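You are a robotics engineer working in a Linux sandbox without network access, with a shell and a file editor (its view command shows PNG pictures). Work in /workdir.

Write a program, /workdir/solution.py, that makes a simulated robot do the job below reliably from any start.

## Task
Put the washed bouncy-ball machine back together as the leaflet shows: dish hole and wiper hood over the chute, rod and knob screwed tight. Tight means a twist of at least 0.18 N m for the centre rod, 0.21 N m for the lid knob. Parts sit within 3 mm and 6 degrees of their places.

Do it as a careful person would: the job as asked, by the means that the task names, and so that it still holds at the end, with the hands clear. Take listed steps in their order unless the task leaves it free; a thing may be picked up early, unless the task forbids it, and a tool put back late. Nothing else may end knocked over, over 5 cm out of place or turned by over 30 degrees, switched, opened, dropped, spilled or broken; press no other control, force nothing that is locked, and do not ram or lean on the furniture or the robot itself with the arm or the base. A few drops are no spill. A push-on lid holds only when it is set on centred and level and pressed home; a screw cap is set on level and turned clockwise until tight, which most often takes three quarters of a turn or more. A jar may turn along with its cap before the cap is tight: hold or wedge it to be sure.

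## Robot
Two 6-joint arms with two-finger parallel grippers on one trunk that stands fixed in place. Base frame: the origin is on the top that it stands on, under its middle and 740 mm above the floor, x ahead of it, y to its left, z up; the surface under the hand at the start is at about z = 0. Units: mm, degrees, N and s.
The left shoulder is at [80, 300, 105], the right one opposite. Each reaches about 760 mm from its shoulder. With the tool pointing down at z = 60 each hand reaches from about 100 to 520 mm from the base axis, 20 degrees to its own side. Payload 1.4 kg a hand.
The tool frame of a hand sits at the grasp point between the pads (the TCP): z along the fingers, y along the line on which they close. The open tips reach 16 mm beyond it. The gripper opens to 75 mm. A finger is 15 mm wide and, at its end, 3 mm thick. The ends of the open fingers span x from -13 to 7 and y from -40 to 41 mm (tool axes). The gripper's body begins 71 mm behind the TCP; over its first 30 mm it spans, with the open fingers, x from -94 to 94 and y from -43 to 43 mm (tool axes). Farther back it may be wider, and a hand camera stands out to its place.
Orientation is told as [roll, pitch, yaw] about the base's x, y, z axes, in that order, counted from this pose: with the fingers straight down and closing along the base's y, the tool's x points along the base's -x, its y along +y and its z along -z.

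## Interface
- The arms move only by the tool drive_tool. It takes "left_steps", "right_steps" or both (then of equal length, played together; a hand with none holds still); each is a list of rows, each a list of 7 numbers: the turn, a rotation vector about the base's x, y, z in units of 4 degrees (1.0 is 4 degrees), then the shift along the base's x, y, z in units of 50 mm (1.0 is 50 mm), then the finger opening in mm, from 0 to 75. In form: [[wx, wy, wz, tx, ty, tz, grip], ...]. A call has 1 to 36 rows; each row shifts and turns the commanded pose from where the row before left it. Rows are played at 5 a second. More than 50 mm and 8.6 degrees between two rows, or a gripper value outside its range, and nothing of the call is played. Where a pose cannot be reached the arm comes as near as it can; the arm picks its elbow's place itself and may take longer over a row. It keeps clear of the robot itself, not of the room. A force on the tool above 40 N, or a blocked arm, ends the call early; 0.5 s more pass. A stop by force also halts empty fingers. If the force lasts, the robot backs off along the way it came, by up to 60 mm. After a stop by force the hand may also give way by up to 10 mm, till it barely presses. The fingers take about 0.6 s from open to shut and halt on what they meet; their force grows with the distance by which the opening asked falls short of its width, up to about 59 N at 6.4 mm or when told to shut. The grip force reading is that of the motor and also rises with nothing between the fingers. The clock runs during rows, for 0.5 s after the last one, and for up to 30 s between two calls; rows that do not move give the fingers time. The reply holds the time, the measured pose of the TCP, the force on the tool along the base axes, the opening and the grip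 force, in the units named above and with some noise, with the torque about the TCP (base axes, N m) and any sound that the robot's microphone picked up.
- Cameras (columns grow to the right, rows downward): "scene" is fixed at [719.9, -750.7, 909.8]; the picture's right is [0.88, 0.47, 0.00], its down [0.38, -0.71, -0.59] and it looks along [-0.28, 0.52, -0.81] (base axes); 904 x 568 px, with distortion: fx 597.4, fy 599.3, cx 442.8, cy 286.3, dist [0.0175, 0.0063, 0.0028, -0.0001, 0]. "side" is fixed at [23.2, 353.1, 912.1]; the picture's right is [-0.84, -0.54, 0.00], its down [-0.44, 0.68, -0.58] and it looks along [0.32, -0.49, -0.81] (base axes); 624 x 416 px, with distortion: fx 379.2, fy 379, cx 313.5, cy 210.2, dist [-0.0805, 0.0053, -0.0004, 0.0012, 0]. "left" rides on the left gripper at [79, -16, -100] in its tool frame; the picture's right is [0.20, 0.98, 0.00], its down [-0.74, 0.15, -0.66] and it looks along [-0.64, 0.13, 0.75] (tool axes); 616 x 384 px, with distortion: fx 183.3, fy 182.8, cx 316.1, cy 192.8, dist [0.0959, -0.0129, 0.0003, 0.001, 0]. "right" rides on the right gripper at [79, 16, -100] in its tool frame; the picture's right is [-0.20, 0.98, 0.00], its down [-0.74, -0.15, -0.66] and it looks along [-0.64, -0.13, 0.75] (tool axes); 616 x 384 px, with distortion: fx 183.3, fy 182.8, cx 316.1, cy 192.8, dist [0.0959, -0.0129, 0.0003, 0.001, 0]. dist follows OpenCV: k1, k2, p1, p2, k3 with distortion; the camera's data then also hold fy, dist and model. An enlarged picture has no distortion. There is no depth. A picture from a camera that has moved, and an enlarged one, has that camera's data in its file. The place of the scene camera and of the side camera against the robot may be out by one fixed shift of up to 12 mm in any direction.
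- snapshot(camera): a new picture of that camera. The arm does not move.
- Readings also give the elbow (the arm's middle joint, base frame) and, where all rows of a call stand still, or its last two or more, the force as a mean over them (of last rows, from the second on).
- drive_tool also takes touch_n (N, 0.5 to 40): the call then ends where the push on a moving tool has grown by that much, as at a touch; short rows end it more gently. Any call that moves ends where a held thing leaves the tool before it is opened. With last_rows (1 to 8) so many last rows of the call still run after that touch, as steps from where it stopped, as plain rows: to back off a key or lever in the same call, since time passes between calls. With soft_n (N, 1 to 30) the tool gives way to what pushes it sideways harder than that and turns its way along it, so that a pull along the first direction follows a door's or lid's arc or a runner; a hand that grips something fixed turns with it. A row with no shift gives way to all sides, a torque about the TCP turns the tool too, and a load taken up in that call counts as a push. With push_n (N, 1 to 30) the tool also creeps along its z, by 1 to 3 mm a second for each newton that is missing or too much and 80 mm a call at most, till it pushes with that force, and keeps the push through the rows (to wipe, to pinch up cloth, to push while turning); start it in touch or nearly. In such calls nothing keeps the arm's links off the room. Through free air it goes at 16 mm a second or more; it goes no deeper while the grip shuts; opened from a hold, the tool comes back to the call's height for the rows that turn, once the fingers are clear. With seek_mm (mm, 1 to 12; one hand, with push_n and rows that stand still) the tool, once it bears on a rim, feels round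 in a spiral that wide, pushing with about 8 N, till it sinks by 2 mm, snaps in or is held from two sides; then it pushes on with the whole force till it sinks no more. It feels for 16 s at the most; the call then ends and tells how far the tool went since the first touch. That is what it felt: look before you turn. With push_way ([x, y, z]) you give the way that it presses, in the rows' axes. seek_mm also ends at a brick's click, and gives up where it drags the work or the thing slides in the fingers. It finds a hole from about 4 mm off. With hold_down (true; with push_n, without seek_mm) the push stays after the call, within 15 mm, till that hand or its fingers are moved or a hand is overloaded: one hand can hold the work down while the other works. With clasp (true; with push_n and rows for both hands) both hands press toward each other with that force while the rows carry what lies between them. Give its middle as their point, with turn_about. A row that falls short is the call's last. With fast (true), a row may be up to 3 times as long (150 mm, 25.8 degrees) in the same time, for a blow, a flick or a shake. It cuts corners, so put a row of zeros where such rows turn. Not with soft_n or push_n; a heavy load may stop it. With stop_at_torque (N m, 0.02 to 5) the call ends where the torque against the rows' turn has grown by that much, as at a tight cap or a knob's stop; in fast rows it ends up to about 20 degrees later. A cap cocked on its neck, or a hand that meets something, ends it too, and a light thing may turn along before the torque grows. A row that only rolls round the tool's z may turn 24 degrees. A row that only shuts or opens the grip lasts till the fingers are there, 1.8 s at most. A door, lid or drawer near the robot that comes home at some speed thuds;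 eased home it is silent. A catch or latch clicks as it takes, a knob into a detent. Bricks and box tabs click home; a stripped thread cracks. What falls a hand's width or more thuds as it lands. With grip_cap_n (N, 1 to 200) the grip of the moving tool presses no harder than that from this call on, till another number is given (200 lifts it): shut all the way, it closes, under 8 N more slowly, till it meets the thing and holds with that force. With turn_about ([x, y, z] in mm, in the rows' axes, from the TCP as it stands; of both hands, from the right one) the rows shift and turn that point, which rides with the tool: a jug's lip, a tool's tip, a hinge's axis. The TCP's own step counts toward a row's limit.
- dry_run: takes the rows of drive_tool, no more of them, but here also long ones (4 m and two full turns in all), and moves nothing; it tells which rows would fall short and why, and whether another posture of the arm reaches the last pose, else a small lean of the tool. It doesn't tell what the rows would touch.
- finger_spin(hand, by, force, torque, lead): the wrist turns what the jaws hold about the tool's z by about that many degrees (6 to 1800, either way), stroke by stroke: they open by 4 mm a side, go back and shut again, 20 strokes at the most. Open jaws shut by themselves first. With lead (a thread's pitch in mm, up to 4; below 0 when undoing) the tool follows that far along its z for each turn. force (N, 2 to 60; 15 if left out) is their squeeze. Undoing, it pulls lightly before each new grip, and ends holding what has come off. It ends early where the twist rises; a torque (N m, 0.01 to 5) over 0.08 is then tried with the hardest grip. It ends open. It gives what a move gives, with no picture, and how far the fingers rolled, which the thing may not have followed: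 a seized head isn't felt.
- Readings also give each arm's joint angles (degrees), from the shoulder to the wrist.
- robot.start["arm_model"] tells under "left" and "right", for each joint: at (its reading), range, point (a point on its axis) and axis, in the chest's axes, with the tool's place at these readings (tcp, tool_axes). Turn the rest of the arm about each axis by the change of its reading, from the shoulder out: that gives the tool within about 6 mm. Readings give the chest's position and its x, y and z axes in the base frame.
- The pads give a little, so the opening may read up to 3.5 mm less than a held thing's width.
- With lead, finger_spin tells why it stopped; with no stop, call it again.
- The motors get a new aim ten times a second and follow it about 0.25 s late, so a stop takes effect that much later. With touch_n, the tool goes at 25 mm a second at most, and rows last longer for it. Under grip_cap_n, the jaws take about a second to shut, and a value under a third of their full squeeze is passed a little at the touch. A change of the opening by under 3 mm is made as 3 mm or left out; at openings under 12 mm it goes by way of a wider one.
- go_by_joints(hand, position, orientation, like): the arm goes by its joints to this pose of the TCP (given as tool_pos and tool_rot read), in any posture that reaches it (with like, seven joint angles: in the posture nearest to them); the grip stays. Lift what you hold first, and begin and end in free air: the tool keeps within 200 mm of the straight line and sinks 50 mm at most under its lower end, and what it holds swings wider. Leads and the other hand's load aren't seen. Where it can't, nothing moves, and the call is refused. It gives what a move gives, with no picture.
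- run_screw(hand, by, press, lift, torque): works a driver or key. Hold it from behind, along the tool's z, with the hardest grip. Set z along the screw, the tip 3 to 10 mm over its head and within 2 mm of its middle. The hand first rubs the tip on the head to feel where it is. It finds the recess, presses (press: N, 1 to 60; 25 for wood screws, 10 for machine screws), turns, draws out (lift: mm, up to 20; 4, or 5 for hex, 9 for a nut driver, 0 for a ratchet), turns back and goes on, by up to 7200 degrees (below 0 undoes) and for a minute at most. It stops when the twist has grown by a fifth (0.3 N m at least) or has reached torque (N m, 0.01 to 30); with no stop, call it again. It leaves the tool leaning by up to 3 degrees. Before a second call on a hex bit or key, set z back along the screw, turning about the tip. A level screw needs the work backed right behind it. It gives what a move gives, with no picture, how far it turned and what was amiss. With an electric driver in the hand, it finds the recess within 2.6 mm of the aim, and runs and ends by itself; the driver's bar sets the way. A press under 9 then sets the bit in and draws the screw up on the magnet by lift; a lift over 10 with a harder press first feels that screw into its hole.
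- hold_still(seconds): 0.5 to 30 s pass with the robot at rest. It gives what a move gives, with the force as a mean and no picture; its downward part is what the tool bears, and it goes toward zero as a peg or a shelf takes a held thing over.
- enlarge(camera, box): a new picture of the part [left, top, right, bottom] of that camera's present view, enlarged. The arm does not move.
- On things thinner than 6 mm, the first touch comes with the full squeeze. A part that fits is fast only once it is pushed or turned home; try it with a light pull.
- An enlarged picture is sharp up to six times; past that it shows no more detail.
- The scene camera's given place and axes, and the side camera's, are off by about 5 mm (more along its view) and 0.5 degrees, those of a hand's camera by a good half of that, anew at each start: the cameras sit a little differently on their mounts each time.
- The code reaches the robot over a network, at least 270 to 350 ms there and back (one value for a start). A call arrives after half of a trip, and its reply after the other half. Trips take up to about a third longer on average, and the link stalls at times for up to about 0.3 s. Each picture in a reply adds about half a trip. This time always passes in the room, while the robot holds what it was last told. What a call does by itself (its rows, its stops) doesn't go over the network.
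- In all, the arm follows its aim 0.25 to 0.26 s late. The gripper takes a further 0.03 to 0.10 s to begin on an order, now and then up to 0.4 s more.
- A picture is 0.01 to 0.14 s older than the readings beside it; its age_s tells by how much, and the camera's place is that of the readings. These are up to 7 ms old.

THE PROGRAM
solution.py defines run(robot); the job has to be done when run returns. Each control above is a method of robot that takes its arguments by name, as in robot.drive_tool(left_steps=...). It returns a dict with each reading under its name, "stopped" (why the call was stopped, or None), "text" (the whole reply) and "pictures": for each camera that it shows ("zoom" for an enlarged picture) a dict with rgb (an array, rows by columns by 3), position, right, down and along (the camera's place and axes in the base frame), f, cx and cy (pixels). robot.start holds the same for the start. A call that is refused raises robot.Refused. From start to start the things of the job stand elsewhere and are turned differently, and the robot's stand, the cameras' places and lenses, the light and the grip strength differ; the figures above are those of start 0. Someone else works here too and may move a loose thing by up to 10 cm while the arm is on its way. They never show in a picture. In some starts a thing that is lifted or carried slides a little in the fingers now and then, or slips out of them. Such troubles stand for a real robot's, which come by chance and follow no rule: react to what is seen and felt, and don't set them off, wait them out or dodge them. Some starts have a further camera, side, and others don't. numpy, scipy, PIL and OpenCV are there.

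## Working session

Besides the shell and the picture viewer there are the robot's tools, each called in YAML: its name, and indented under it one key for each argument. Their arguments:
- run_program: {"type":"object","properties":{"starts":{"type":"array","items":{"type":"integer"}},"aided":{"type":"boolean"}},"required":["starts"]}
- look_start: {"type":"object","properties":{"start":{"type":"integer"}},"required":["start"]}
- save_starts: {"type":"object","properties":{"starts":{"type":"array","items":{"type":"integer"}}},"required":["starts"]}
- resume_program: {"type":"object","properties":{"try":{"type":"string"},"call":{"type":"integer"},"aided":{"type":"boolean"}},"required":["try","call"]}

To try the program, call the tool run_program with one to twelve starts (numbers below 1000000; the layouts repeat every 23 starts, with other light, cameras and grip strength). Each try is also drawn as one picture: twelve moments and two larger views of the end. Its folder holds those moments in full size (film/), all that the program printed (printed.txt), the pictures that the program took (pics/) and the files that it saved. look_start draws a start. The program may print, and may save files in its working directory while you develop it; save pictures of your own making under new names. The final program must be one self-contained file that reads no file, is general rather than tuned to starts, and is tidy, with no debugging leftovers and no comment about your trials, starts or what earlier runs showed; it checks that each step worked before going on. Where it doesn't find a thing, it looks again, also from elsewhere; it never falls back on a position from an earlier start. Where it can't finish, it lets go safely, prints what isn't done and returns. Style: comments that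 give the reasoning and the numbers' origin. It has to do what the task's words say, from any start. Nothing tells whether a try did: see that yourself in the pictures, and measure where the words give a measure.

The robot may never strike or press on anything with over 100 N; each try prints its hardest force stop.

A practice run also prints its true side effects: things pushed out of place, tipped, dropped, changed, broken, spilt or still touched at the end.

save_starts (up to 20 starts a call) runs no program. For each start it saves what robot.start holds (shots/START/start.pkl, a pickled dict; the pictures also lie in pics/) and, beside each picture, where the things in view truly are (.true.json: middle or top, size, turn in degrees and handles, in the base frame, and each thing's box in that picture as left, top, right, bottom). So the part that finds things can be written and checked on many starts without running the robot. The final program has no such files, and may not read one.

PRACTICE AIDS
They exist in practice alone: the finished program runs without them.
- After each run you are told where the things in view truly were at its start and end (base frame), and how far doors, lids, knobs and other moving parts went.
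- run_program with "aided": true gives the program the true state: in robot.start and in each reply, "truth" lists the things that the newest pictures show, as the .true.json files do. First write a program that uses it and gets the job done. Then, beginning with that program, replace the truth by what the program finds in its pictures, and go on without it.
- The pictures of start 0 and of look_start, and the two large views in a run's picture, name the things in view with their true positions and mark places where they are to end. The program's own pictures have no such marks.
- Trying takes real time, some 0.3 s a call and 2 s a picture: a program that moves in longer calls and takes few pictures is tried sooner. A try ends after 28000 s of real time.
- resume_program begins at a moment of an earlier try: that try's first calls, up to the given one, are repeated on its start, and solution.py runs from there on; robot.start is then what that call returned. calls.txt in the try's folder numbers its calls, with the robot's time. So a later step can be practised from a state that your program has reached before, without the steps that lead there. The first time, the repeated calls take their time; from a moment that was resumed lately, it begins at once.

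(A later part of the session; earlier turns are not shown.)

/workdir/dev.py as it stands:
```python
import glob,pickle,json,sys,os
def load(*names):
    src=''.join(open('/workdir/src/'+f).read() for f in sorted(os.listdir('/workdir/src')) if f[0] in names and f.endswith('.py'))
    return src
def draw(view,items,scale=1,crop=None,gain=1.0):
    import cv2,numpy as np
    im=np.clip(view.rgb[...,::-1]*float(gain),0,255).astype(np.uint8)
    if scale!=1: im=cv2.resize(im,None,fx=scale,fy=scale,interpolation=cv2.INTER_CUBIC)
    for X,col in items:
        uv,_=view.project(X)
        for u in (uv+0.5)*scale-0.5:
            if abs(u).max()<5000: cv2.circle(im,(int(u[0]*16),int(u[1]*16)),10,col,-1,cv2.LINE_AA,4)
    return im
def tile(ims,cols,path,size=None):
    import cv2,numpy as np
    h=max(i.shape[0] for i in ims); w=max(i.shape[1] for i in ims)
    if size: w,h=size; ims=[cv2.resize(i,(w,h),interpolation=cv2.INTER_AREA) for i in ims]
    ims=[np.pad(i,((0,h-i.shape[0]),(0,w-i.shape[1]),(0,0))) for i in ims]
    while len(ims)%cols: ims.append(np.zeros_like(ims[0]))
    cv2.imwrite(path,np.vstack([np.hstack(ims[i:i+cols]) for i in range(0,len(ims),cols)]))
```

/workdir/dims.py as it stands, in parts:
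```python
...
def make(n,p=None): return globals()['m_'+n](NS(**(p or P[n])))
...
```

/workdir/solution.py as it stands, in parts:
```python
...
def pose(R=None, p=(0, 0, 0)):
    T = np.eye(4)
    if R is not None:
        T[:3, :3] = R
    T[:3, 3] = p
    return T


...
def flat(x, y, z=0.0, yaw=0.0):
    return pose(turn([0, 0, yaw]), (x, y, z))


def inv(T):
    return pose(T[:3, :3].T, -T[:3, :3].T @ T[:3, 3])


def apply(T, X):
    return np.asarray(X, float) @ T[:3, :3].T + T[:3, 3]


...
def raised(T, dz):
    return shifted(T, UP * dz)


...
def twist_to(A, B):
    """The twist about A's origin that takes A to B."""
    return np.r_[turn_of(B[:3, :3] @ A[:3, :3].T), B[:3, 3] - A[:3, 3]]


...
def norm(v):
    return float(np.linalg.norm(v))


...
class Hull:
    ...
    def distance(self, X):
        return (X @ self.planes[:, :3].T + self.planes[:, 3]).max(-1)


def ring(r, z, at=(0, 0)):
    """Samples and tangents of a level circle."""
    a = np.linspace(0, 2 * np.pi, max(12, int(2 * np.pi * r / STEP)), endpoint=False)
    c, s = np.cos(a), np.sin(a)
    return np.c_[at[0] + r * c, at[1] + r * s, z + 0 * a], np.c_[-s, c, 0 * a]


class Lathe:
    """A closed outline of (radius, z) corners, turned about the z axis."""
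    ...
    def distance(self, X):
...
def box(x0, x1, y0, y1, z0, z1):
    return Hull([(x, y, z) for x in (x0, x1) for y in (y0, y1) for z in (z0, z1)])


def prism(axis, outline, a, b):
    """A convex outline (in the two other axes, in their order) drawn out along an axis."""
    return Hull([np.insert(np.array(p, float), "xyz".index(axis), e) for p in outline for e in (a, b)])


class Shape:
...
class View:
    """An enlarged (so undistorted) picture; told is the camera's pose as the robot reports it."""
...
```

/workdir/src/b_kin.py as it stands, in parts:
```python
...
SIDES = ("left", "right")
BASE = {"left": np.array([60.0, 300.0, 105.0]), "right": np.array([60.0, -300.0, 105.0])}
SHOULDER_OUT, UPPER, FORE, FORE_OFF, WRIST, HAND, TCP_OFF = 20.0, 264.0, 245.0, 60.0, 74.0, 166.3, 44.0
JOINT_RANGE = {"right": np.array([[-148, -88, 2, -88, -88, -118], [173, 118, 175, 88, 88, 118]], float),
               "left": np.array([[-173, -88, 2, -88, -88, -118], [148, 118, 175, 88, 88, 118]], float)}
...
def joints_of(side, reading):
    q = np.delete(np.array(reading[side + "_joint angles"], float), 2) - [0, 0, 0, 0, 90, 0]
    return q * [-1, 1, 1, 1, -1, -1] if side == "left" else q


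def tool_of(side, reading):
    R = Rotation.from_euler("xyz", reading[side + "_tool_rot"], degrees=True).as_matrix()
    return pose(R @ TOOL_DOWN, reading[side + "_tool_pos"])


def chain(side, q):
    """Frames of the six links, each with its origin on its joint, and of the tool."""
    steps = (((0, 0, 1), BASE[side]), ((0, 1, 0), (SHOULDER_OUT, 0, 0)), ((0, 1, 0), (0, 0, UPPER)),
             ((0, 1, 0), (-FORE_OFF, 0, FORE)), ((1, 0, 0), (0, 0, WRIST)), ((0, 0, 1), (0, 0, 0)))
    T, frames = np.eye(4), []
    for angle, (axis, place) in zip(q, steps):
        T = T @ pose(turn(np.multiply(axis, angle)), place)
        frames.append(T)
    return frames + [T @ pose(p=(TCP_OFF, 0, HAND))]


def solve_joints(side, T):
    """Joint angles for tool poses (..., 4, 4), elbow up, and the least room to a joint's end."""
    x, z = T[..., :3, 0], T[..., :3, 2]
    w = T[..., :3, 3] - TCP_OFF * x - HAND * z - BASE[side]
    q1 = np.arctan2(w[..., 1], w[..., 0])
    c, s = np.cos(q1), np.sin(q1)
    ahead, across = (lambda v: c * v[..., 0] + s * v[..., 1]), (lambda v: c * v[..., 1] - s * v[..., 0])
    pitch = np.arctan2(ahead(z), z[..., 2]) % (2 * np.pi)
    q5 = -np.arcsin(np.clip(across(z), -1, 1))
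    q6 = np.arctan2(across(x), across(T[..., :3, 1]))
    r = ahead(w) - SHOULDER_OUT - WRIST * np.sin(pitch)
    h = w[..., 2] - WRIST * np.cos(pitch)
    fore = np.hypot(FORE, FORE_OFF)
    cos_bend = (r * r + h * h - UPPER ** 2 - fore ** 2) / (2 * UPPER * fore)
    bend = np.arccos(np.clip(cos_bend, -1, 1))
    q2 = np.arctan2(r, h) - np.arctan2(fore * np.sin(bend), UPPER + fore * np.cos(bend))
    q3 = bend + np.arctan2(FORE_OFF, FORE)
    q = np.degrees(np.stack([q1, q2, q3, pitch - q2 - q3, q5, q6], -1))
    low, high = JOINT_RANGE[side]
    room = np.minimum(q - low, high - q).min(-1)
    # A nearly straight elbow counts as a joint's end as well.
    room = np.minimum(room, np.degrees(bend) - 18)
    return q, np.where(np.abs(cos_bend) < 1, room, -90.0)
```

View /workdir/view/a.png

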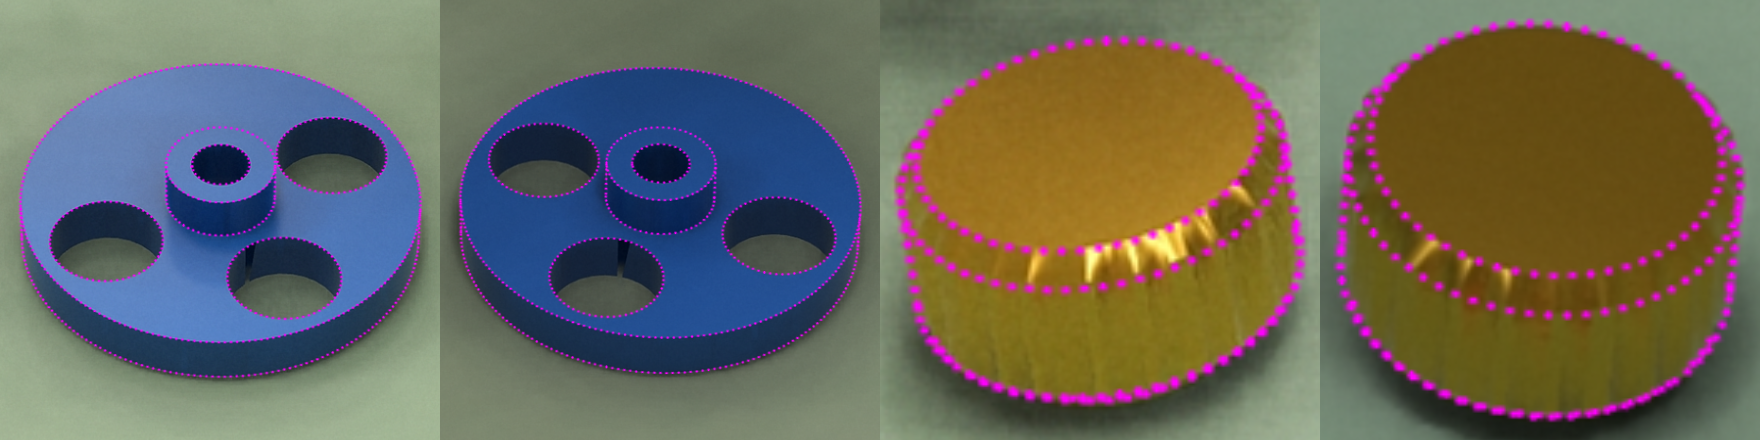

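```bash
cd /workdir; cat > src/d_parts.py <<'EOF'


# ---------------------------------------------------------------- the machine's parts
# Sizes in mm, measured by fitting these outlines to enlarged pictures. Every part has its
# origin on the post's axis or in its own middle, level with its underside, and its front at -y.

def both(make):
    return [make(1), make(-1)]


def make_foot():
    # The plate's edges are rounded, so they show 0.6 mm inside its 140 x 156 x 12.
    solids = [box(-69.4, 69.4, -85.4, 69.4, 0.6, 11.4)]
    for sx in (1, -1):  # four tapered pegs, which go inside the body's corners
        solids += both(lambda sy: Hull([(sx * x, sy * y, z) for z, ends in (
            (12, (40.1, 52.1)), (18, (40.1, 52.1)), (24, (42.6, 49.6))) for x in ends for y in ends]))
    fence = lambda at, out, top: [(at, 12), (at + 3 * out, 12), (at + 3 * out, top), (at + 2.1 * out, top)]
    solids += both(lambda s: prism("y", fence(28.6 * s, s, 19), 11.4, 46.6))  # the cup's frame
    solids += both(lambda s: prism("x", fence(29 + 14.6 * s, s, 19), -31.6, 31.6))
    solids += both(lambda s: prism("y", fence(19.6 * s, s, 16.5), -48, -16))  # the chute's rails and stops
    solids += both(lambda s: prism("x", fence(-44.6 + 32.5 * s, s, 16.5), -16, 16))
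    return Shape(solids + make_post().solids)


def make_post():
    square = ((4.5, 141.5), (4.5, 149.4), (3.4, 153))
    return Shape([Lathe([(0, 12), (7, 12), (7, 139.8), (6.3, 141.5), (0, 141.5)]),
                  Hull([(x * w, y * w, z) for x in (1, -1) for y in (1, -1) for w, z in square]),
                  Lathe([(0, 153), (3, 153), (3, 163), (1.8, 164), (0, 164)])])


def make_cup():
    return Shape(both(lambda s: box(27.95 * s, 25.15 * s, -13.9, 13.9, 0, 35.8))
                 + both(lambda s: box(-27.95, 27.95, 13.9 * s, 11.1 * s, 0, 35.8))
                 + [box(-27.95, 27.95, -13.9, 13.9, 0, 3)])


def make_chute():
    cheek = [(-32, 0), (32, 0), (32, 33), (-12.1, 33), (-32, 17.2)]
    return Shape(both(lambda s: prism("x", cheek, 19 * s, 16 * s))
                 + [prism("x", [(-32, 0), (32, 0), (32, 22), (-32, 3.2)], -16, 16), box(-16, 16, -32, -29.5, 0, 16.8)])


def make_body():
    a, b = 56, 52.6
    slot = lambda s: [(a * s, 43.8), (26 * s, 43.8), (26 * s, 95), (28 * s, 100), (a * s, 100)]
    door = lambda s: [(a * s, 43.8), (20.2 * s, 43.8), (20.2 * s, 4), (22.2 * s, 0), (a * s, 0)]
    return Shape(both(lambda s: box(a * s, b * s, -a, a, 0, 100))
                 + [box(-a, a, b, a, 0, 100), box(-30, 30, -a, -b, 36, 43.8)]
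                 + both(lambda s: prism("y", slot(s), -a, -b)) + both(lambda s: prism("y", door(s), -a, -b)))


def make_mechanism():
    back = [(5.3, 0), (7.5, 0), (7.5, 53.9), (3.4, 53.9), (3.4, 5)]
    return Shape([box(-31, 31, -4.6, -1.1, 0, 53.9), box(-25.4, 25.4, -1.1, 3.4, 0.5, 53.9), prism("x", back, -31, 31),
                  box(-19.2, 19.2, -18.7, -13.8, 23, 30.6), box(-13.7, 13.7, -4.66, -4.6, 45.8, 49.6)]
                 + both(lambda s: box(16.1 * s, 24.9 * s, 7.5, 20, 0, 43.5)))


def make_dish():
    wall = [(52.4, 10.8), (61.5, 10.8), (61.5, 38), (59.2, 38), (58.5, 33), (58.5, 23.5), (52.4, 23.5)]
    return Shape([box(-62, 62, -62, 62, 7.3, 10.8), box(-51, 51, -51, 51, 0, 7.3), Lathe(wall)],
                 [ring(7.5, 10.8), ring(14.4, 10.8, (0, -33))])


def make_wheel():
    return Shape([Lathe([(7.4, 0), (51.3, 0), (51.3, 12.1), (14, 12.1), (14, 23.8), (7.4, 23.8)])],
                 [ring(14.3, 12.1, at) for at in ((33, 0), (0, 33), (-33, 0))])


def make_wiper():
    hood = [(x * s, y) for s in (1, -1) for x, y in ((13, -13), (22, -20), (22, -44.2), (11.8, -49.2))]
    return Shape(both(lambda s: box(13 * s, 4.8 * s, -13, 13, 11, 23)) + both(lambda s: box(-13, 13, 13 * s, 4.8 * s, 11, 23))
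                 + [prism("z", hood, 11, 13.8), box(-7.9, 7.9, 13, 40, 11, 13.8), box(-1.9, 1.9, 20, 39, 0, 11)]
                 + both(lambda s: box(18 * s, 22 * s, -43, -21, 0, 11)))


SHAPES = {
    "foot": make_foot(), "cup": make_cup(), "chute": make_chute(), "body": make_body(),
    "mechanism": make_mechanism(), "dish": make_dish(), "wheel": make_wheel(), "wiper": make_wiper(),
    "rod": Shape([Lathe([(0, 0), (13, 0), (13, 16), (4, 19.3), (4, 113), (2.9, 115), (0, 115)])]),
    "globe": Shape([Lathe([(54.1, 0), (56.7, 0), (56.7, 100), (54.1, 100)])], clear=True),
    "lid": Shape([Lathe([(4.5, 0), (61.5, 0), (61.5, 9.5), (18, 19), (18, 30.7), (16.5, 32), (4.5, 32)])]),
    "knob": Shape([Lathe([(0, 0), (9, 0), (9, 5), (15.7, 5), (15.7, 17.3), (14.1, 20), (0, 20)])]),
}
EOF
python3 - <<'EOF'
s=open('/workdir/src/b_kin.py').read()
a=s.index("def chain(side, q):"); b=s.index("def solve_joints")
s=s[:a]+'''def chain(side, q):
    """Frames (7, ..., 4, 4) of the six links, each with its origin on its joint, and of the tool."""
    q = np.radians(np.asarray(q, float))
    steps = ((2, BASE[side]), (1, (SHOULDER_OUT, 0, 0)), (1, (0, 0, UPPER)),
             (1, (-FORE_OFF, 0, FORE)), (0, (0, 0, WRIST)), (2, (0, 0, 0)))
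    T, frames = np.eye(4), []
    for k, (axis, place) in enumerate(steps):
        i, j = (axis + 1) % 3, (axis + 2) % 3
        step = np.tile(pose(p=place), q.shape[:-1] + (1, 1))
        step[..., i, i] = step[..., j, j] = np.cos(q[..., k])
        step[..., j, i] = np.sin(q[..., k])
        step[..., i, j] = -step[..., j, i]
        T = T @ step
        frames.append(T)
    return np.array(frames + [T @ pose(p=(TCP_OFF, 0, HAND))])


def jacobian(side, q):
    """The tool's twist for a degree of each joint."""
    frames = chain(side, q)
    axes = frames[np.arange(6), :3, [2, 1, 1, 1, 0, 2]]
    return np.vstack([axes.T, np.radians(np.cross(axes, frames[6, :3, 3] - frames[:6, :3, 3])).T])


'''+s[b:]
open('/workdir/src/b_kin.py','w').write(s)
EOF
cat > src/g_room.py <<'EOF'


# ---------------------------------------------------------------- keeping clear
# The robot is taken as balls (x, y, z, radius), sized from enlarged pictures of it.

def ball_row(a, b, radius, count):
    return np.c_[np.linspace(a, b, count), np.full(count, float(radius))]


def finger_balls():
    """One finger, its gripping face at y = 0. Rows: z, x of the slanted back edge, thickness."""
    rows = ((14, -6, 3.5), (10.5, -9.5, 4), (7, -13, 4.5), (3, -17, 5), (-2, -22, 6), (-7, -27, 7), (-13, -33, 9),
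            (-20, -41, 11), (-29, -51, 15), (-40, -70, 20), (-54, -93, 24))
    return np.vstack([ball_row((7.5 - t / 2, t / 2, z), (back + t / 2, t / 2, z), 0.55 * t,
                               int((7.5 - back - t) / (0.85 * t)) + 2) for z, back, t in rows])


FINGER = finger_balls()
LINK_BALLS = {
    1: ball_row((0, 0, 0), (0, 0, 264), 42, 7),
    2: np.vstack([ball_row((-10, 0, 10), (-50, 0, 50), 50, 2), ball_row((-60, 0, 90), (-60, 0, 245), 38, 5)]),
    3: np.array([[-35.0, 0, 30, 38], [-65, 0, 74, 44]]),
    4: ball_row((0, 0, -5), (0, 0, 20), 35, 2),
}
CAMERA_Y = {"left": -17.0, "right": 17.0}


def hand_balls(side, width):
    palm = [ball_row((-82, y, -74), (-4, y, -74), 15, 5) for y in (-30, -10, 10, 30)]
    y = CAMERA_Y[side]
    return np.vstack([(FINGER + [0, width / 2, 0, 0]) * [1, s, 1, 1] for s in (1, -1)] + palm + [
        ball_row((-44, 0, -100), (-44, 0, -125), 33, 2), [[-82, 0, -95, 19]],
        ball_row((-8, 0.3 * y, -116), (70, y, -110), 8, 8), [[86, y, -108, 19]]])


def cover(shape, gap=14.0):
    """Small balls all over a shape's surface."""
    if not hasattr(shape, "balls"):
        grid = np.stack(np.meshgrid(*[np.linspace(a, b, int((b - a) / 4) + 2)
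                                      for a, b in zip(shape.low, shape.high)]), -1).reshape(-1, 3)
        pts = np.vstack([shape.pts, grid[np.abs(shape.distance(grid)) < 2]])
        pts = pts[np.unique(np.floor(pts / gap), axis=0, return_index=True)[1]]
        shape.balls = np.c_[pts, np.full(len(pts), 3.0)]
    return shape.balls


def carried(T, balls):
    """Balls moved by poses (..., 4, 4)."""
    centres = balls[:, :3] @ np.swapaxes(T[..., :3, :3], -1, -2) + T[..., None, :3, 3]
    return np.concatenate([centres, np.broadcast_to(balls[:, 3:], centres.shape[:-1] + (1,))], -1)


def gap_to(shape, T, balls, enough=40.0):
    """Least distance from each set of balls (..., n, 4) to a shape; exact only below enough."""
    X = (balls[..., :3] - T[:3, 3]) @ T[:3, :3]
    d = (np.abs(X - shape.middle) - (shape.high - shape.low) / 2).max(-1) - balls[..., 3]
    near = d < enough
    if near.any():
        d[near] = shape.distance(X[near]) - balls[..., 3][near]
    return d.min(-1)


def gap_between(a, b):
    d = np.linalg.norm(a[..., :, None, :3] - b[..., None, :, :3], axis=-1) - a[..., :, None, 3] - b[..., None, :, 3]
    return d.min((-1, -2))


def arm_balls(side, q):
    frames = chain(side, q)
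    coarse_hand = np.array([[-44.0, 0, -70, 75], [-10, 0, -20, 50], [60, 0, -110, 45]])
    return np.concatenate([carried(frames[k], b) for k, b in LINK_BALLS.items()] + [carried(frames[6], coarse_hand)], -2)


def pillar(radius, top):
    return Shape([Lathe([(0, 0), (radius, 0), (radius, top), (0, top)])])


# The camera mast stands on the base's origin and leans back; each arm stands on a short pillar.
FIXTURES = {"mast": (Shape(pillar(48, 110).solids + [box(-400, 25, -28, 28, 0, 900)]), np.eye(4)),
            **{side + " base": (pillar(48, 140), flat(*BASE[side][:2])) for side in SIDES}}


class Space:
    """Where one arm may be, given the things in the room, its grip and what it carries."""

    def __init__(self, side, things, width, other_q=None, load=None):
        self.side, self.things = side, {**FIXTURES, **things}
        self.hand = hand_balls(side, width)
        self.other = None if other_q is None else arm_balls(SIDES[side == "left"], other_q)
        self.load = load
        if load is not None:
            self.hand = np.vstack([self.hand, carried(load[1], cover(load[0]))])

    def gap(self, q, enough=40.0):
        """Least distance to anything, for joint angles (..., 6)."""
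        q = np.atleast_2d(q)
        frames = chain(self.side, q)
        hand = carried(frames[6], self.hand)
        links = {k: carried(frames[k], b) for k, b in LINK_BALLS.items()}
        wrist = np.concatenate([hand, links[3], links[4]], -2)
        whole = np.concatenate([wrist, links[1], links[2]], -2)
        d = (wrist[..., 2] - wrist[..., 3]).min(-1)
        low, high = (whole[..., :3] - whole[..., 3:]).min(-2), (whole[..., :3] + whole[..., 3:]).max(-2)
        for name, (shape, T) in self.things.items():
            corners = apply(T, shape.corners)
            near = ((low < corners.max(0) + enough) & (high > corners.min(0) - enough)).all(-1)
            if near.any():
                balls = wrist if name == self.side + " base" else whole
                d[near] = np.minimum(d[near], gap_to(shape, T, balls[near], enough))
        outer = hand[:, 2 * len(FINGER)::2]
        d = np.minimum(d, gap_between(outer, np.concatenate([links[1], links[2][:, :5]], -2)) + 10)
        if self.other is not None:
            d = np.minimum(d, gap_between(np.concatenate([outer, arm_balls(self.side, q)], -2), self.other) - 5)
        return d

    def free_line(self, a, b, margin):
        """Is the straight way in joint angles free? margin(q) is the distance to be kept at q."""
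        sweep = np.abs(b - a) @ [9, 9, 7, 4.5, 3.5, 2.5]  # mm that a degree of each joint moves the hand, at most
        q = np.linspace(a, b, int(sweep / 14) + 2)
        for part in (q[2::5], q):
            if len(part) and (self.gap(part) < margin(part)).any():
                return False
            if self.load is not None and ((chain(self.side, part)[6] @ self.load[1])[:, 2, 2] < self.upright).any():
                return False
        return True

    def route(self, a, b, keep=25.0):
        """Joint angles of the corners of a free way from a to b, or None."""
        rng = np.random.default_rng(0)
        ends = np.array([a, b])
        end_gap, end_at = self.gap(ends), chain(self.side, ends)[6][:, :3, 3]
        if self.load is not None:
            self.upright = min(0.8, (chain(self.side, ends)[6] @ self.load[1])[:, 2, 2].min() - 0.05)

        def margin(q):
            # Near either end the way may be as tight as that end is.
            far = np.linalg.norm(chain(self.side, q)[6][:, None, :3, 3] - end_at, axis=-1)
            return np.minimum(keep, (np.minimum(0.8 * end_gap, end_gap - 1) + 0.12 * far).min(-1))

        if self.free_line(a, b, margin):
            return [a, b]
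        # Two trees of free lines, grown from the ends toward samples round the straight way, till they meet.
        length = lambda d: np.abs(d) @ [1, 1, 0.8, 0.5, 0.4, 0.25]
        low, high = JOINT_RANGE[self.side]
        trees = [[[a]], [[b]]]
        for wide in np.repeat([12, 25, 45], 2):
            via = a + rng.uniform(-0.1, 1.1, (150, 1)) * (b - a) + rng.normal(size=(150, 6)) * wide * [0.7, 1, 1, 1, 0.8, 0.8]
            via = np.clip(via, low + [4, 50, 35, 4, 4, 4], high - 4)
            via = via[self.gap(via) > keep + 5]
            for v in sorted(via, key=lambda v: length(v - a) + length(v - b))[:25]:
                ways = []
                for tree in trees:
                    tries = sorted(tree[1:], key=lambda way: length(way[-1] - v))[:1]
                    way = next((way for way in tree[:1] + tries if self.free_line(way[-1], v, margin)), None)
                    if way is not None:
                        tree.append(way + [v])
                        ways.append(way)
                if len(ways) == 2:
                    return ways[0] + [v] + ways[1][::-1]
        return None
EOF
cat > /tmp/prog.py <<'EOF'
import pickle
NAMES={'machine foot':'foot','coin cup':'cup','ball chute':'chute','machine body':'body','coin mechanism':'mechanism','hopper dish':'dish','pocket wheel':'wheel','wiper plate':'wiper','clear globe':'globe','machine lid':'lid','centre rod':'rod','lid knob':'knob'}
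def run(robot):
    r=robot.start; out=[]; log=open('log.txt','w'); rng=np.random.default_rng(1); t0=time.time()
    things={}
    for t in r['truth']:
        n=NAMES.get(t['name']); T=flat(*t['centre'][:2],0,t['yaw'])
        if n: things[n]=(SHAPES[n],T@flat(0,{'foot':8,'wiper':4.6}.get(n,0)))
        elif 'leaflet' in t['name']: things['leaflet']=(Shape([prism('x',[(-97,0),(-5,268),(97,268),(97,0)],-212,212),box(-2000,2000,90,400,0,2000)]),T)
        else: things[t['name']]=(Shape([box(*np.outer(t['size'],[-.5,.5]).ravel())]),raised(T,t['centre'][2]))
    def rows_to(A,B,grip,step=30,ang=6):
        d=twist_to(A,B); n=int(max(1,np.ceil(max(norm(d[:3])/ang,norm(d[3:])/step))))
        return [list(d[:3]/n/4)+list(d[3:]/n/50)+[grip]]*n
    def clean(): return {k:v for k,v in r.items() if k not in('pictures','truth','arm_model')}
    def space(side): return Space(side,things,75,joints_of(SIDES[side=='left'],r))
    def goq(side,q,grip=75):
        nonlocal r
        t=time.time(); way=space(side).route(joints_of(side,r),q,40); print('route',time.time()-t,way and len(way),file=log)
        if way is None: return False
        rows=[]; A=tool_of(side,r)
        for a,b in zip(way,way[1:]):
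            for x in np.linspace(a,b,int((np.abs(b-a)*[1.3,1.3,1.3,1,1,.8]).max()/5)+2)[1:]:
                B=chain(side,x)[-1]; rows+=rows_to(A,B,grip,49,8.5); A=B
        rows+=[[0]*6+[grip]]*2; t=time.time(); n=len(rows)
        while rows:
            r=robot.drive_tool(**{side+'_steps':rows[:36]}); rows=rows[36:]
        print('move',n,time.time()-t,r['stopped'],(joints_of(side,r)-q).round(1),file=log)
        return True
    def shot(side,tag,box=[0,0,616,384],**k):
        p=robot.enlarge(camera=side,box=box); out.append(dict(side=side,tag=tag,pic=p['pictures']['zoom'],r=clean(),**k))
    X=np.array([T[:3,3] for n,(s,T) in things.items() if n in ('foot','cup','body','wheel','lid','wiper','dish')])
    for side in SIDES:
        v=View(side,r['pictures'][side]) if 'pictures' in r and side in r['pictures'] else View(side,robot.start['pictures'][side])
        mount=inv(tool_of(side,robot.start))@v.told
        for g in (75,40,10):
            r=robot.drive_tool(**{side+'_steps':[[0]*6+[g]]*3}); shot(side,'finger',[196,110,436,260])
        Q=rng.uniform([-70,-30,30,-30,-60,-110],[70,70,150,85,60,110],(3000,6)); Ts=chain(side,Q)[-1]; C=Ts@mount
        x=np.einsum('nij,nki->nkj',C[:,:3,:3],X[None]-C[:,None,:3,3]); u=x[...,:2]/np.maximum(x[...,2:],1)
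        vis=(np.abs(u[...,0])<1.3)&(u[...,1]>-.85)&(u[...,1]<np.where(np.abs(u[...,0])>.7,.6,-.15))&(np.linalg.norm(x,axis=-1)<480)
        Q=Q[vis.sum(1)>=3]; Q=Q[space(side).gap(Q,60)>55][:16]
        q=joints_of(side,r); Q=list(Q)
        while Q:
            k=np.argmin([np.abs(a-q).sum() for a in Q]); q=Q.pop(k)
            if not goq(side,q): continue
            shot(side,'pose',cmd=q)
            if len(Q)%4==0:
                for s in (1,-1):
                    if goq(side,q+s*np.array([2,-1,-1,2,3,3])) and goq(side,q): shot(side,'again',cmd=q)
        # small steps
        for ax in range(3):
            for k in range(8):
                row=[0]*6+[75]; row[3+ax]=(1 if k<4 else -1)*1/50
                r=robot.drive_tool(**{side+'_steps':[row]}); shot(side,'step',ax=ax,k=k)
        goq(side,np.array([25 if side=='left' else -25,-10,75,75,0,0.]))
    pickle.dump((out,things),open('arm.pkl','wb'),protocol=4) if 0 else pickle.dump((out,{n:T for n,(s,T) in things.items()}),open('arm.pkl','wb'))
    print(time.time()-t0)
EOF
python3 -c "
import dev
open('solution.py','w').write(dev.load(*'abcdefg')+open('/tmp/prog.py').read())
import time;t=time.time();exec(open('solution.py').read());print(time.time()-t,len(FINGER))"
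```

```text
1.0425262451171875 61
```

run_program:
  starts: [1,10,19,21]
  aided: true

```text
start 1: the program ran to its end; ended at 132 s after 132 calls; force stops 0; side effects: none; picture: runs/007_start1/film.png
truly, at the start (base frame, mm): machine foot middle [183.0, -46.0, 82.0], turned 152.0 degrees; coin cup middle [181.0, 278.0, 18.0], turned 7.0 degrees; ball chute middle [509.0, 77.0, 17.0], turned -22.0 degrees; machine body middle [602.0, 251.0, 50.0], turned 30.0 degrees; coin mechanism middle [375.0, 246.0, 27.0], turned 105.0 degrees; hopper dish middle [177.0, 418.0, 19.0], turned 88.0 degrees; pocket wheel middle [230.0, 140.0, 12.0], turned 91.0 degrees; wiper plate middle [385.0, -3.0, 12.0], turned 74.0 degrees; clear globe middle [427.0, -248.0, 50.0], turned -89.0 degrees; machine lid middle [243.0, -312.0, 16.0], turned -109.0 degrees; centre rod middle [365.0, -146.0, 58.0], turned -106.0 degrees; lid knob middle [356.0, 106.0, 10.0], turned 135.0 degrees; ball machine leaflet middle [656.0, -199.0, 133.0], turned -88.0 degrees; sealed jar of bouncy balls middle [670.0, 480.0, 61.0], turned -90.0 degrees
truly, at the end (base frame, mm): machine foot middle [183.0, -46.0, 82.0], turned 152.0 degrees; coin cup middle [181.0, 278.0, 18.0], turned 7.0 degrees; ball chute middle [509.0, 77.0, 17.0], turned -22.0 degrees; machine body middle [602.0, 251.0, 50.0], turned 30.0 degrees; coin mechanism middle [375.0, 246.0, 27.0], turned 105.0 degrees; hopper dish middle [177.0, 418.0, 19.0], turned 88.0 degrees; pocket wheel middle [230.0, 140.0, 12.0], turned 91.0 degrees; wiper plate middle [385.0, -3.0, 12.0], turned 74.0 degrees; clear globe middle [427.0, -248.0, 50.0], turned -89.0 degrees; machine lid middle [243.0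, -312.0, 16.0], turned -109.0 degrees; centre rod middle [365.0, -146.0, 58.0], turned -106.0 degrees; lid knob middle [356.0, 106.0, 10.0], turned 135.0 degrees; sealed jar of bouncy balls middle [670.0, 480.0, 61.0], turned -90.0 degrees; red toy fish middle [320.0, -765.0, 20.0], turned -65.0 degrees; ball machine leaflet middle [656.0, -199.0, 133.0], turned -88.0 degrees
100.99787378311157

start 10: the program ran to its end; ended at 140 s after 134 calls; force stops 0; side effects: none; picture: runs/007_start10/film.png
truly, at the start (base frame, mm): machine foot middle [308.0, -35.0, 82.0], turned -91.0 degrees; coin cup middle [128.0, -79.0, 18.0], turned 149.0 degrees; ball chute middle [187.0, 82.0, 17.0], turned 68.0 degrees; machine body middle [433.0, 383.0, 50.0], turned -151.0 degrees; coin mechanism middle [387.0, -160.0, 27.0], turned 29.0 degrees; hopper dish middle [256.0, 315.0, 19.0], turned 65.0 degrees; pocket wheel middle [200.0, -202.0, 12.0], turned 61.0 degrees; wiper plate middle [458.0, -57.0, 12.0], turned -101.0 degrees; clear globe middle [380.0, -345.0, 50.0], turned -97.0 degrees; machine lid middle [202.0, -371.0, 16.0], turned 152.0 degrees; centre rod middle [398.0, -229.0, 58.0], turned -90.0 degrees; lid knob middle [522.0, 52.0, 10.0], turned -74.0 degrees; ball machine leaflet middle [651.0, -257.0, 133.0], turned -87.0 degrees; sealed jar of bouncy balls middle [670.0, 380.0, 61.0], turned -90.0 degrees
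truly, at the end (base frame, mm): machine foot middle [308.0, -35.0, 82.0], turned -91.0 degrees; coin cup middle [128.0, -79.0, 18.0], turned 149.0 degrees; ball chute middle [187.0, 82.0, 17.0], turned 68.0 degrees; machine body middle [433.0, 383.0, 50.0], turned -151.0 degrees; coin mechanism middle [387.0, -160.0, 27.0], turned 29.0 degrees; hopper dish middle [256.0, 315.0, 19.0], turned 65.0 degrees; pocket wheel middle [200.0, -202.0, 12.0], turned 61.0 degrees; wiper plate middle [458.0, -57.0, 12.0], turned -101.0 degrees; clear globe middle [380.0, -345.0, 50.0], turned -97.0 degrees; machine lid middle [202.0, -371.0, 16.0], turned 152.0 degrees; centre rod middle [398.0, -229.0, 58.0], turned -90.0 degrees; lid knob middle [522.0, 52.0, 10.0], turned -74.0 degrees; ball machine leaflet middle [651.0, -257.0, 133.0], turned -87.0 degrees; sealed jar of bouncy balls middle [670.0, 380.0, 61.0], turned -90.0 degrees
106.17907857894897

start 19: the program ran to its end; ended at 187 s after 160 calls; force stops 0; side effects: none; picture: runs/007_start19/film.png
truly, at the start (base frame, mm): machine foot middle [330.0, -131.0, 82.0], turned 98.0 degrees; coin cup middle [582.0, -129.0, 18.0], turned -52.0 degrees; ball chute middle [252.0, 6.0, 17.0], turned 12.0 degrees; machine body middle [478.0, 108.0, 50.0], turned -51.0 degrees; coin mechanism middle [151.0, 9.0, 27.0], turned 126.0 degrees; hopper dish middle [301.0, 130.0, 19.0], turned -93.0 degrees; pocket wheel middle [213.0, -365.0, 12.0], turned -94.0 degrees; wiper plate middle [396.0, -270.0, 12.0], turned 77.0 degrees; clear globe middle [401.0, -523.0, 50.0], turned -67.0 degrees; machine lid middle [172.0, -519.0, 16.0], turned 26.0 degrees; centre rod middle [441.0, -355.0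, 58.0], turned -63.0 degrees; lid knob middle [462.0, -33.0, 10.0], turned -32.0 degrees; ball machine leaflet middle [610.0, -415.0, 133.0], turned -91.0 degrees; sealed jar of bouncy balls middle [670.0, 280.0, 61.0], turned -90.0 degrees
truly, at the end (base frame, mm): machine foot middle [330.0, -131.0, 82.0], turned 98.0 degrees; coin cup middle [582.0, -129.0, 18.0], turned -52.0 degrees; ball chute middle [252.0, 6.0, 17.0], turned 12.0 degrees; machine body middle [478.0, 108.0, 50.0], turned -51.0 degrees; coin mechanism middle [151.0, 9.0, 27.0], turned 126.0 degrees; hopper dish middle [301.0, 130.0, 19.0], turned -93.0 degrees; pocket wheel middle [213.0, -365.0, 12.0], turned -94.0 degrees; wiper plate middle [396.0, -270.0, 12.0], turned 77.0 degrees; clear globe middle [401.0, -523.0, 50.0], turned -67.0 degrees; machine lid middle [172.0, -519.0, 16.0], turned 26.0 degrees; centre rod middle [441.0, -355.0, 58.0], turned -63.0 degrees; lid knob middle [462.0, -33.0, 10.0], turned -32.0 degrees; ball machine leaflet middle [610.0, -415.0, 133.0], turned -91.0 degrees; red tape gun middle [229.0, 754.0, 29.0], turned 10.0 degrees; sealed jar of bouncy balls middle [670.0, 280.0, 61.0], turned -90.0 degrees
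132.16901445388794

start 21: the program ran to its end; ended at 274 s after 222 calls; force stops 0; side effects: none; picture: runs/007_start21/film.png
truly, at the start (base frame, mm): machine foot middle [270.0, -91.0, 82.0], turned -104.0 degrees; coin cup middle [409.0, -98.0, 18.0], turned -99.0 degrees; ball chute middle [538.0, -76.0, 17.0], turned -162.0 degrees; machine body middle [486.0, 273.0, 50.0], turned 170.0 degrees; coin mechanism middle [477.0, 90.0, 27.0], turned 90.0 degrees; hopper dish middle [171.0, 121.0, 19.0], turned -150.0 degrees; pocket wheel middle [302.0, -281.0, 12.0], turned -126.0 degrees; wiper plate middle [480.0, -203.0, 12.0], turned -85.0 degrees; clear globe middle [449.0, -491.0, 50.0], turned 67.0 degrees; machine lid middle [209.0, -468.0, 16.0], turned -8.0 degrees; centre rod middle [454.0, -309.0, 58.0], turned -116.0 degrees; lid knob middle [327.0, -388.0, 10.0], turned -107.0 degrees; ball machine leaflet middle [662.0, -381.0, 133.0], turned -90.0 degrees; sealed jar of bouncy balls middle [670.0, 280.0, 61.0], turned -90.0 degrees
truly, at the end (base frame, mm): machine foot middle [270.0, -91.0, 82.0], turned -104.0 degrees; coin cup middle [409.0, -98.0, 18.0], turned -99.0 degrees; ball chute middle [538.0, -76.0, 17.0], turned -162.0 degrees; machine body middle [486.0, 273.0, 50.0], turned 170.0 degrees; coin mechanism middle [477.0, 90.0, 27.0], turned 90.0 degrees; hopper dish middle [171.0, 121.0, 19.0], turned -150.0 degrees; pocket wheel middle [302.0, -281.0, 12.0], turned -126.0 degrees; wiper plate middle [480.0, -203.0, 12.0], turned -85.0 degrees; clear globe middle [449.0, -491.0, 50.0], turned 67.0 degrees; machine lid middle [209.0, -468.0, 16.0], turned -8.0 degrees; centre rod middle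 [454.0, -309.0, 58.0], turned -116.0 degrees; lid knob middle [327.0, -388.0, 10.0], turned -107.0 degrees; ball machine leaflet middle [662.0, -381.0, 133.0], turned -90.0 degrees; red tape gun middle [229.0, 754.0, 29.0], turned 10.0 degrees
188.0421063899994
```

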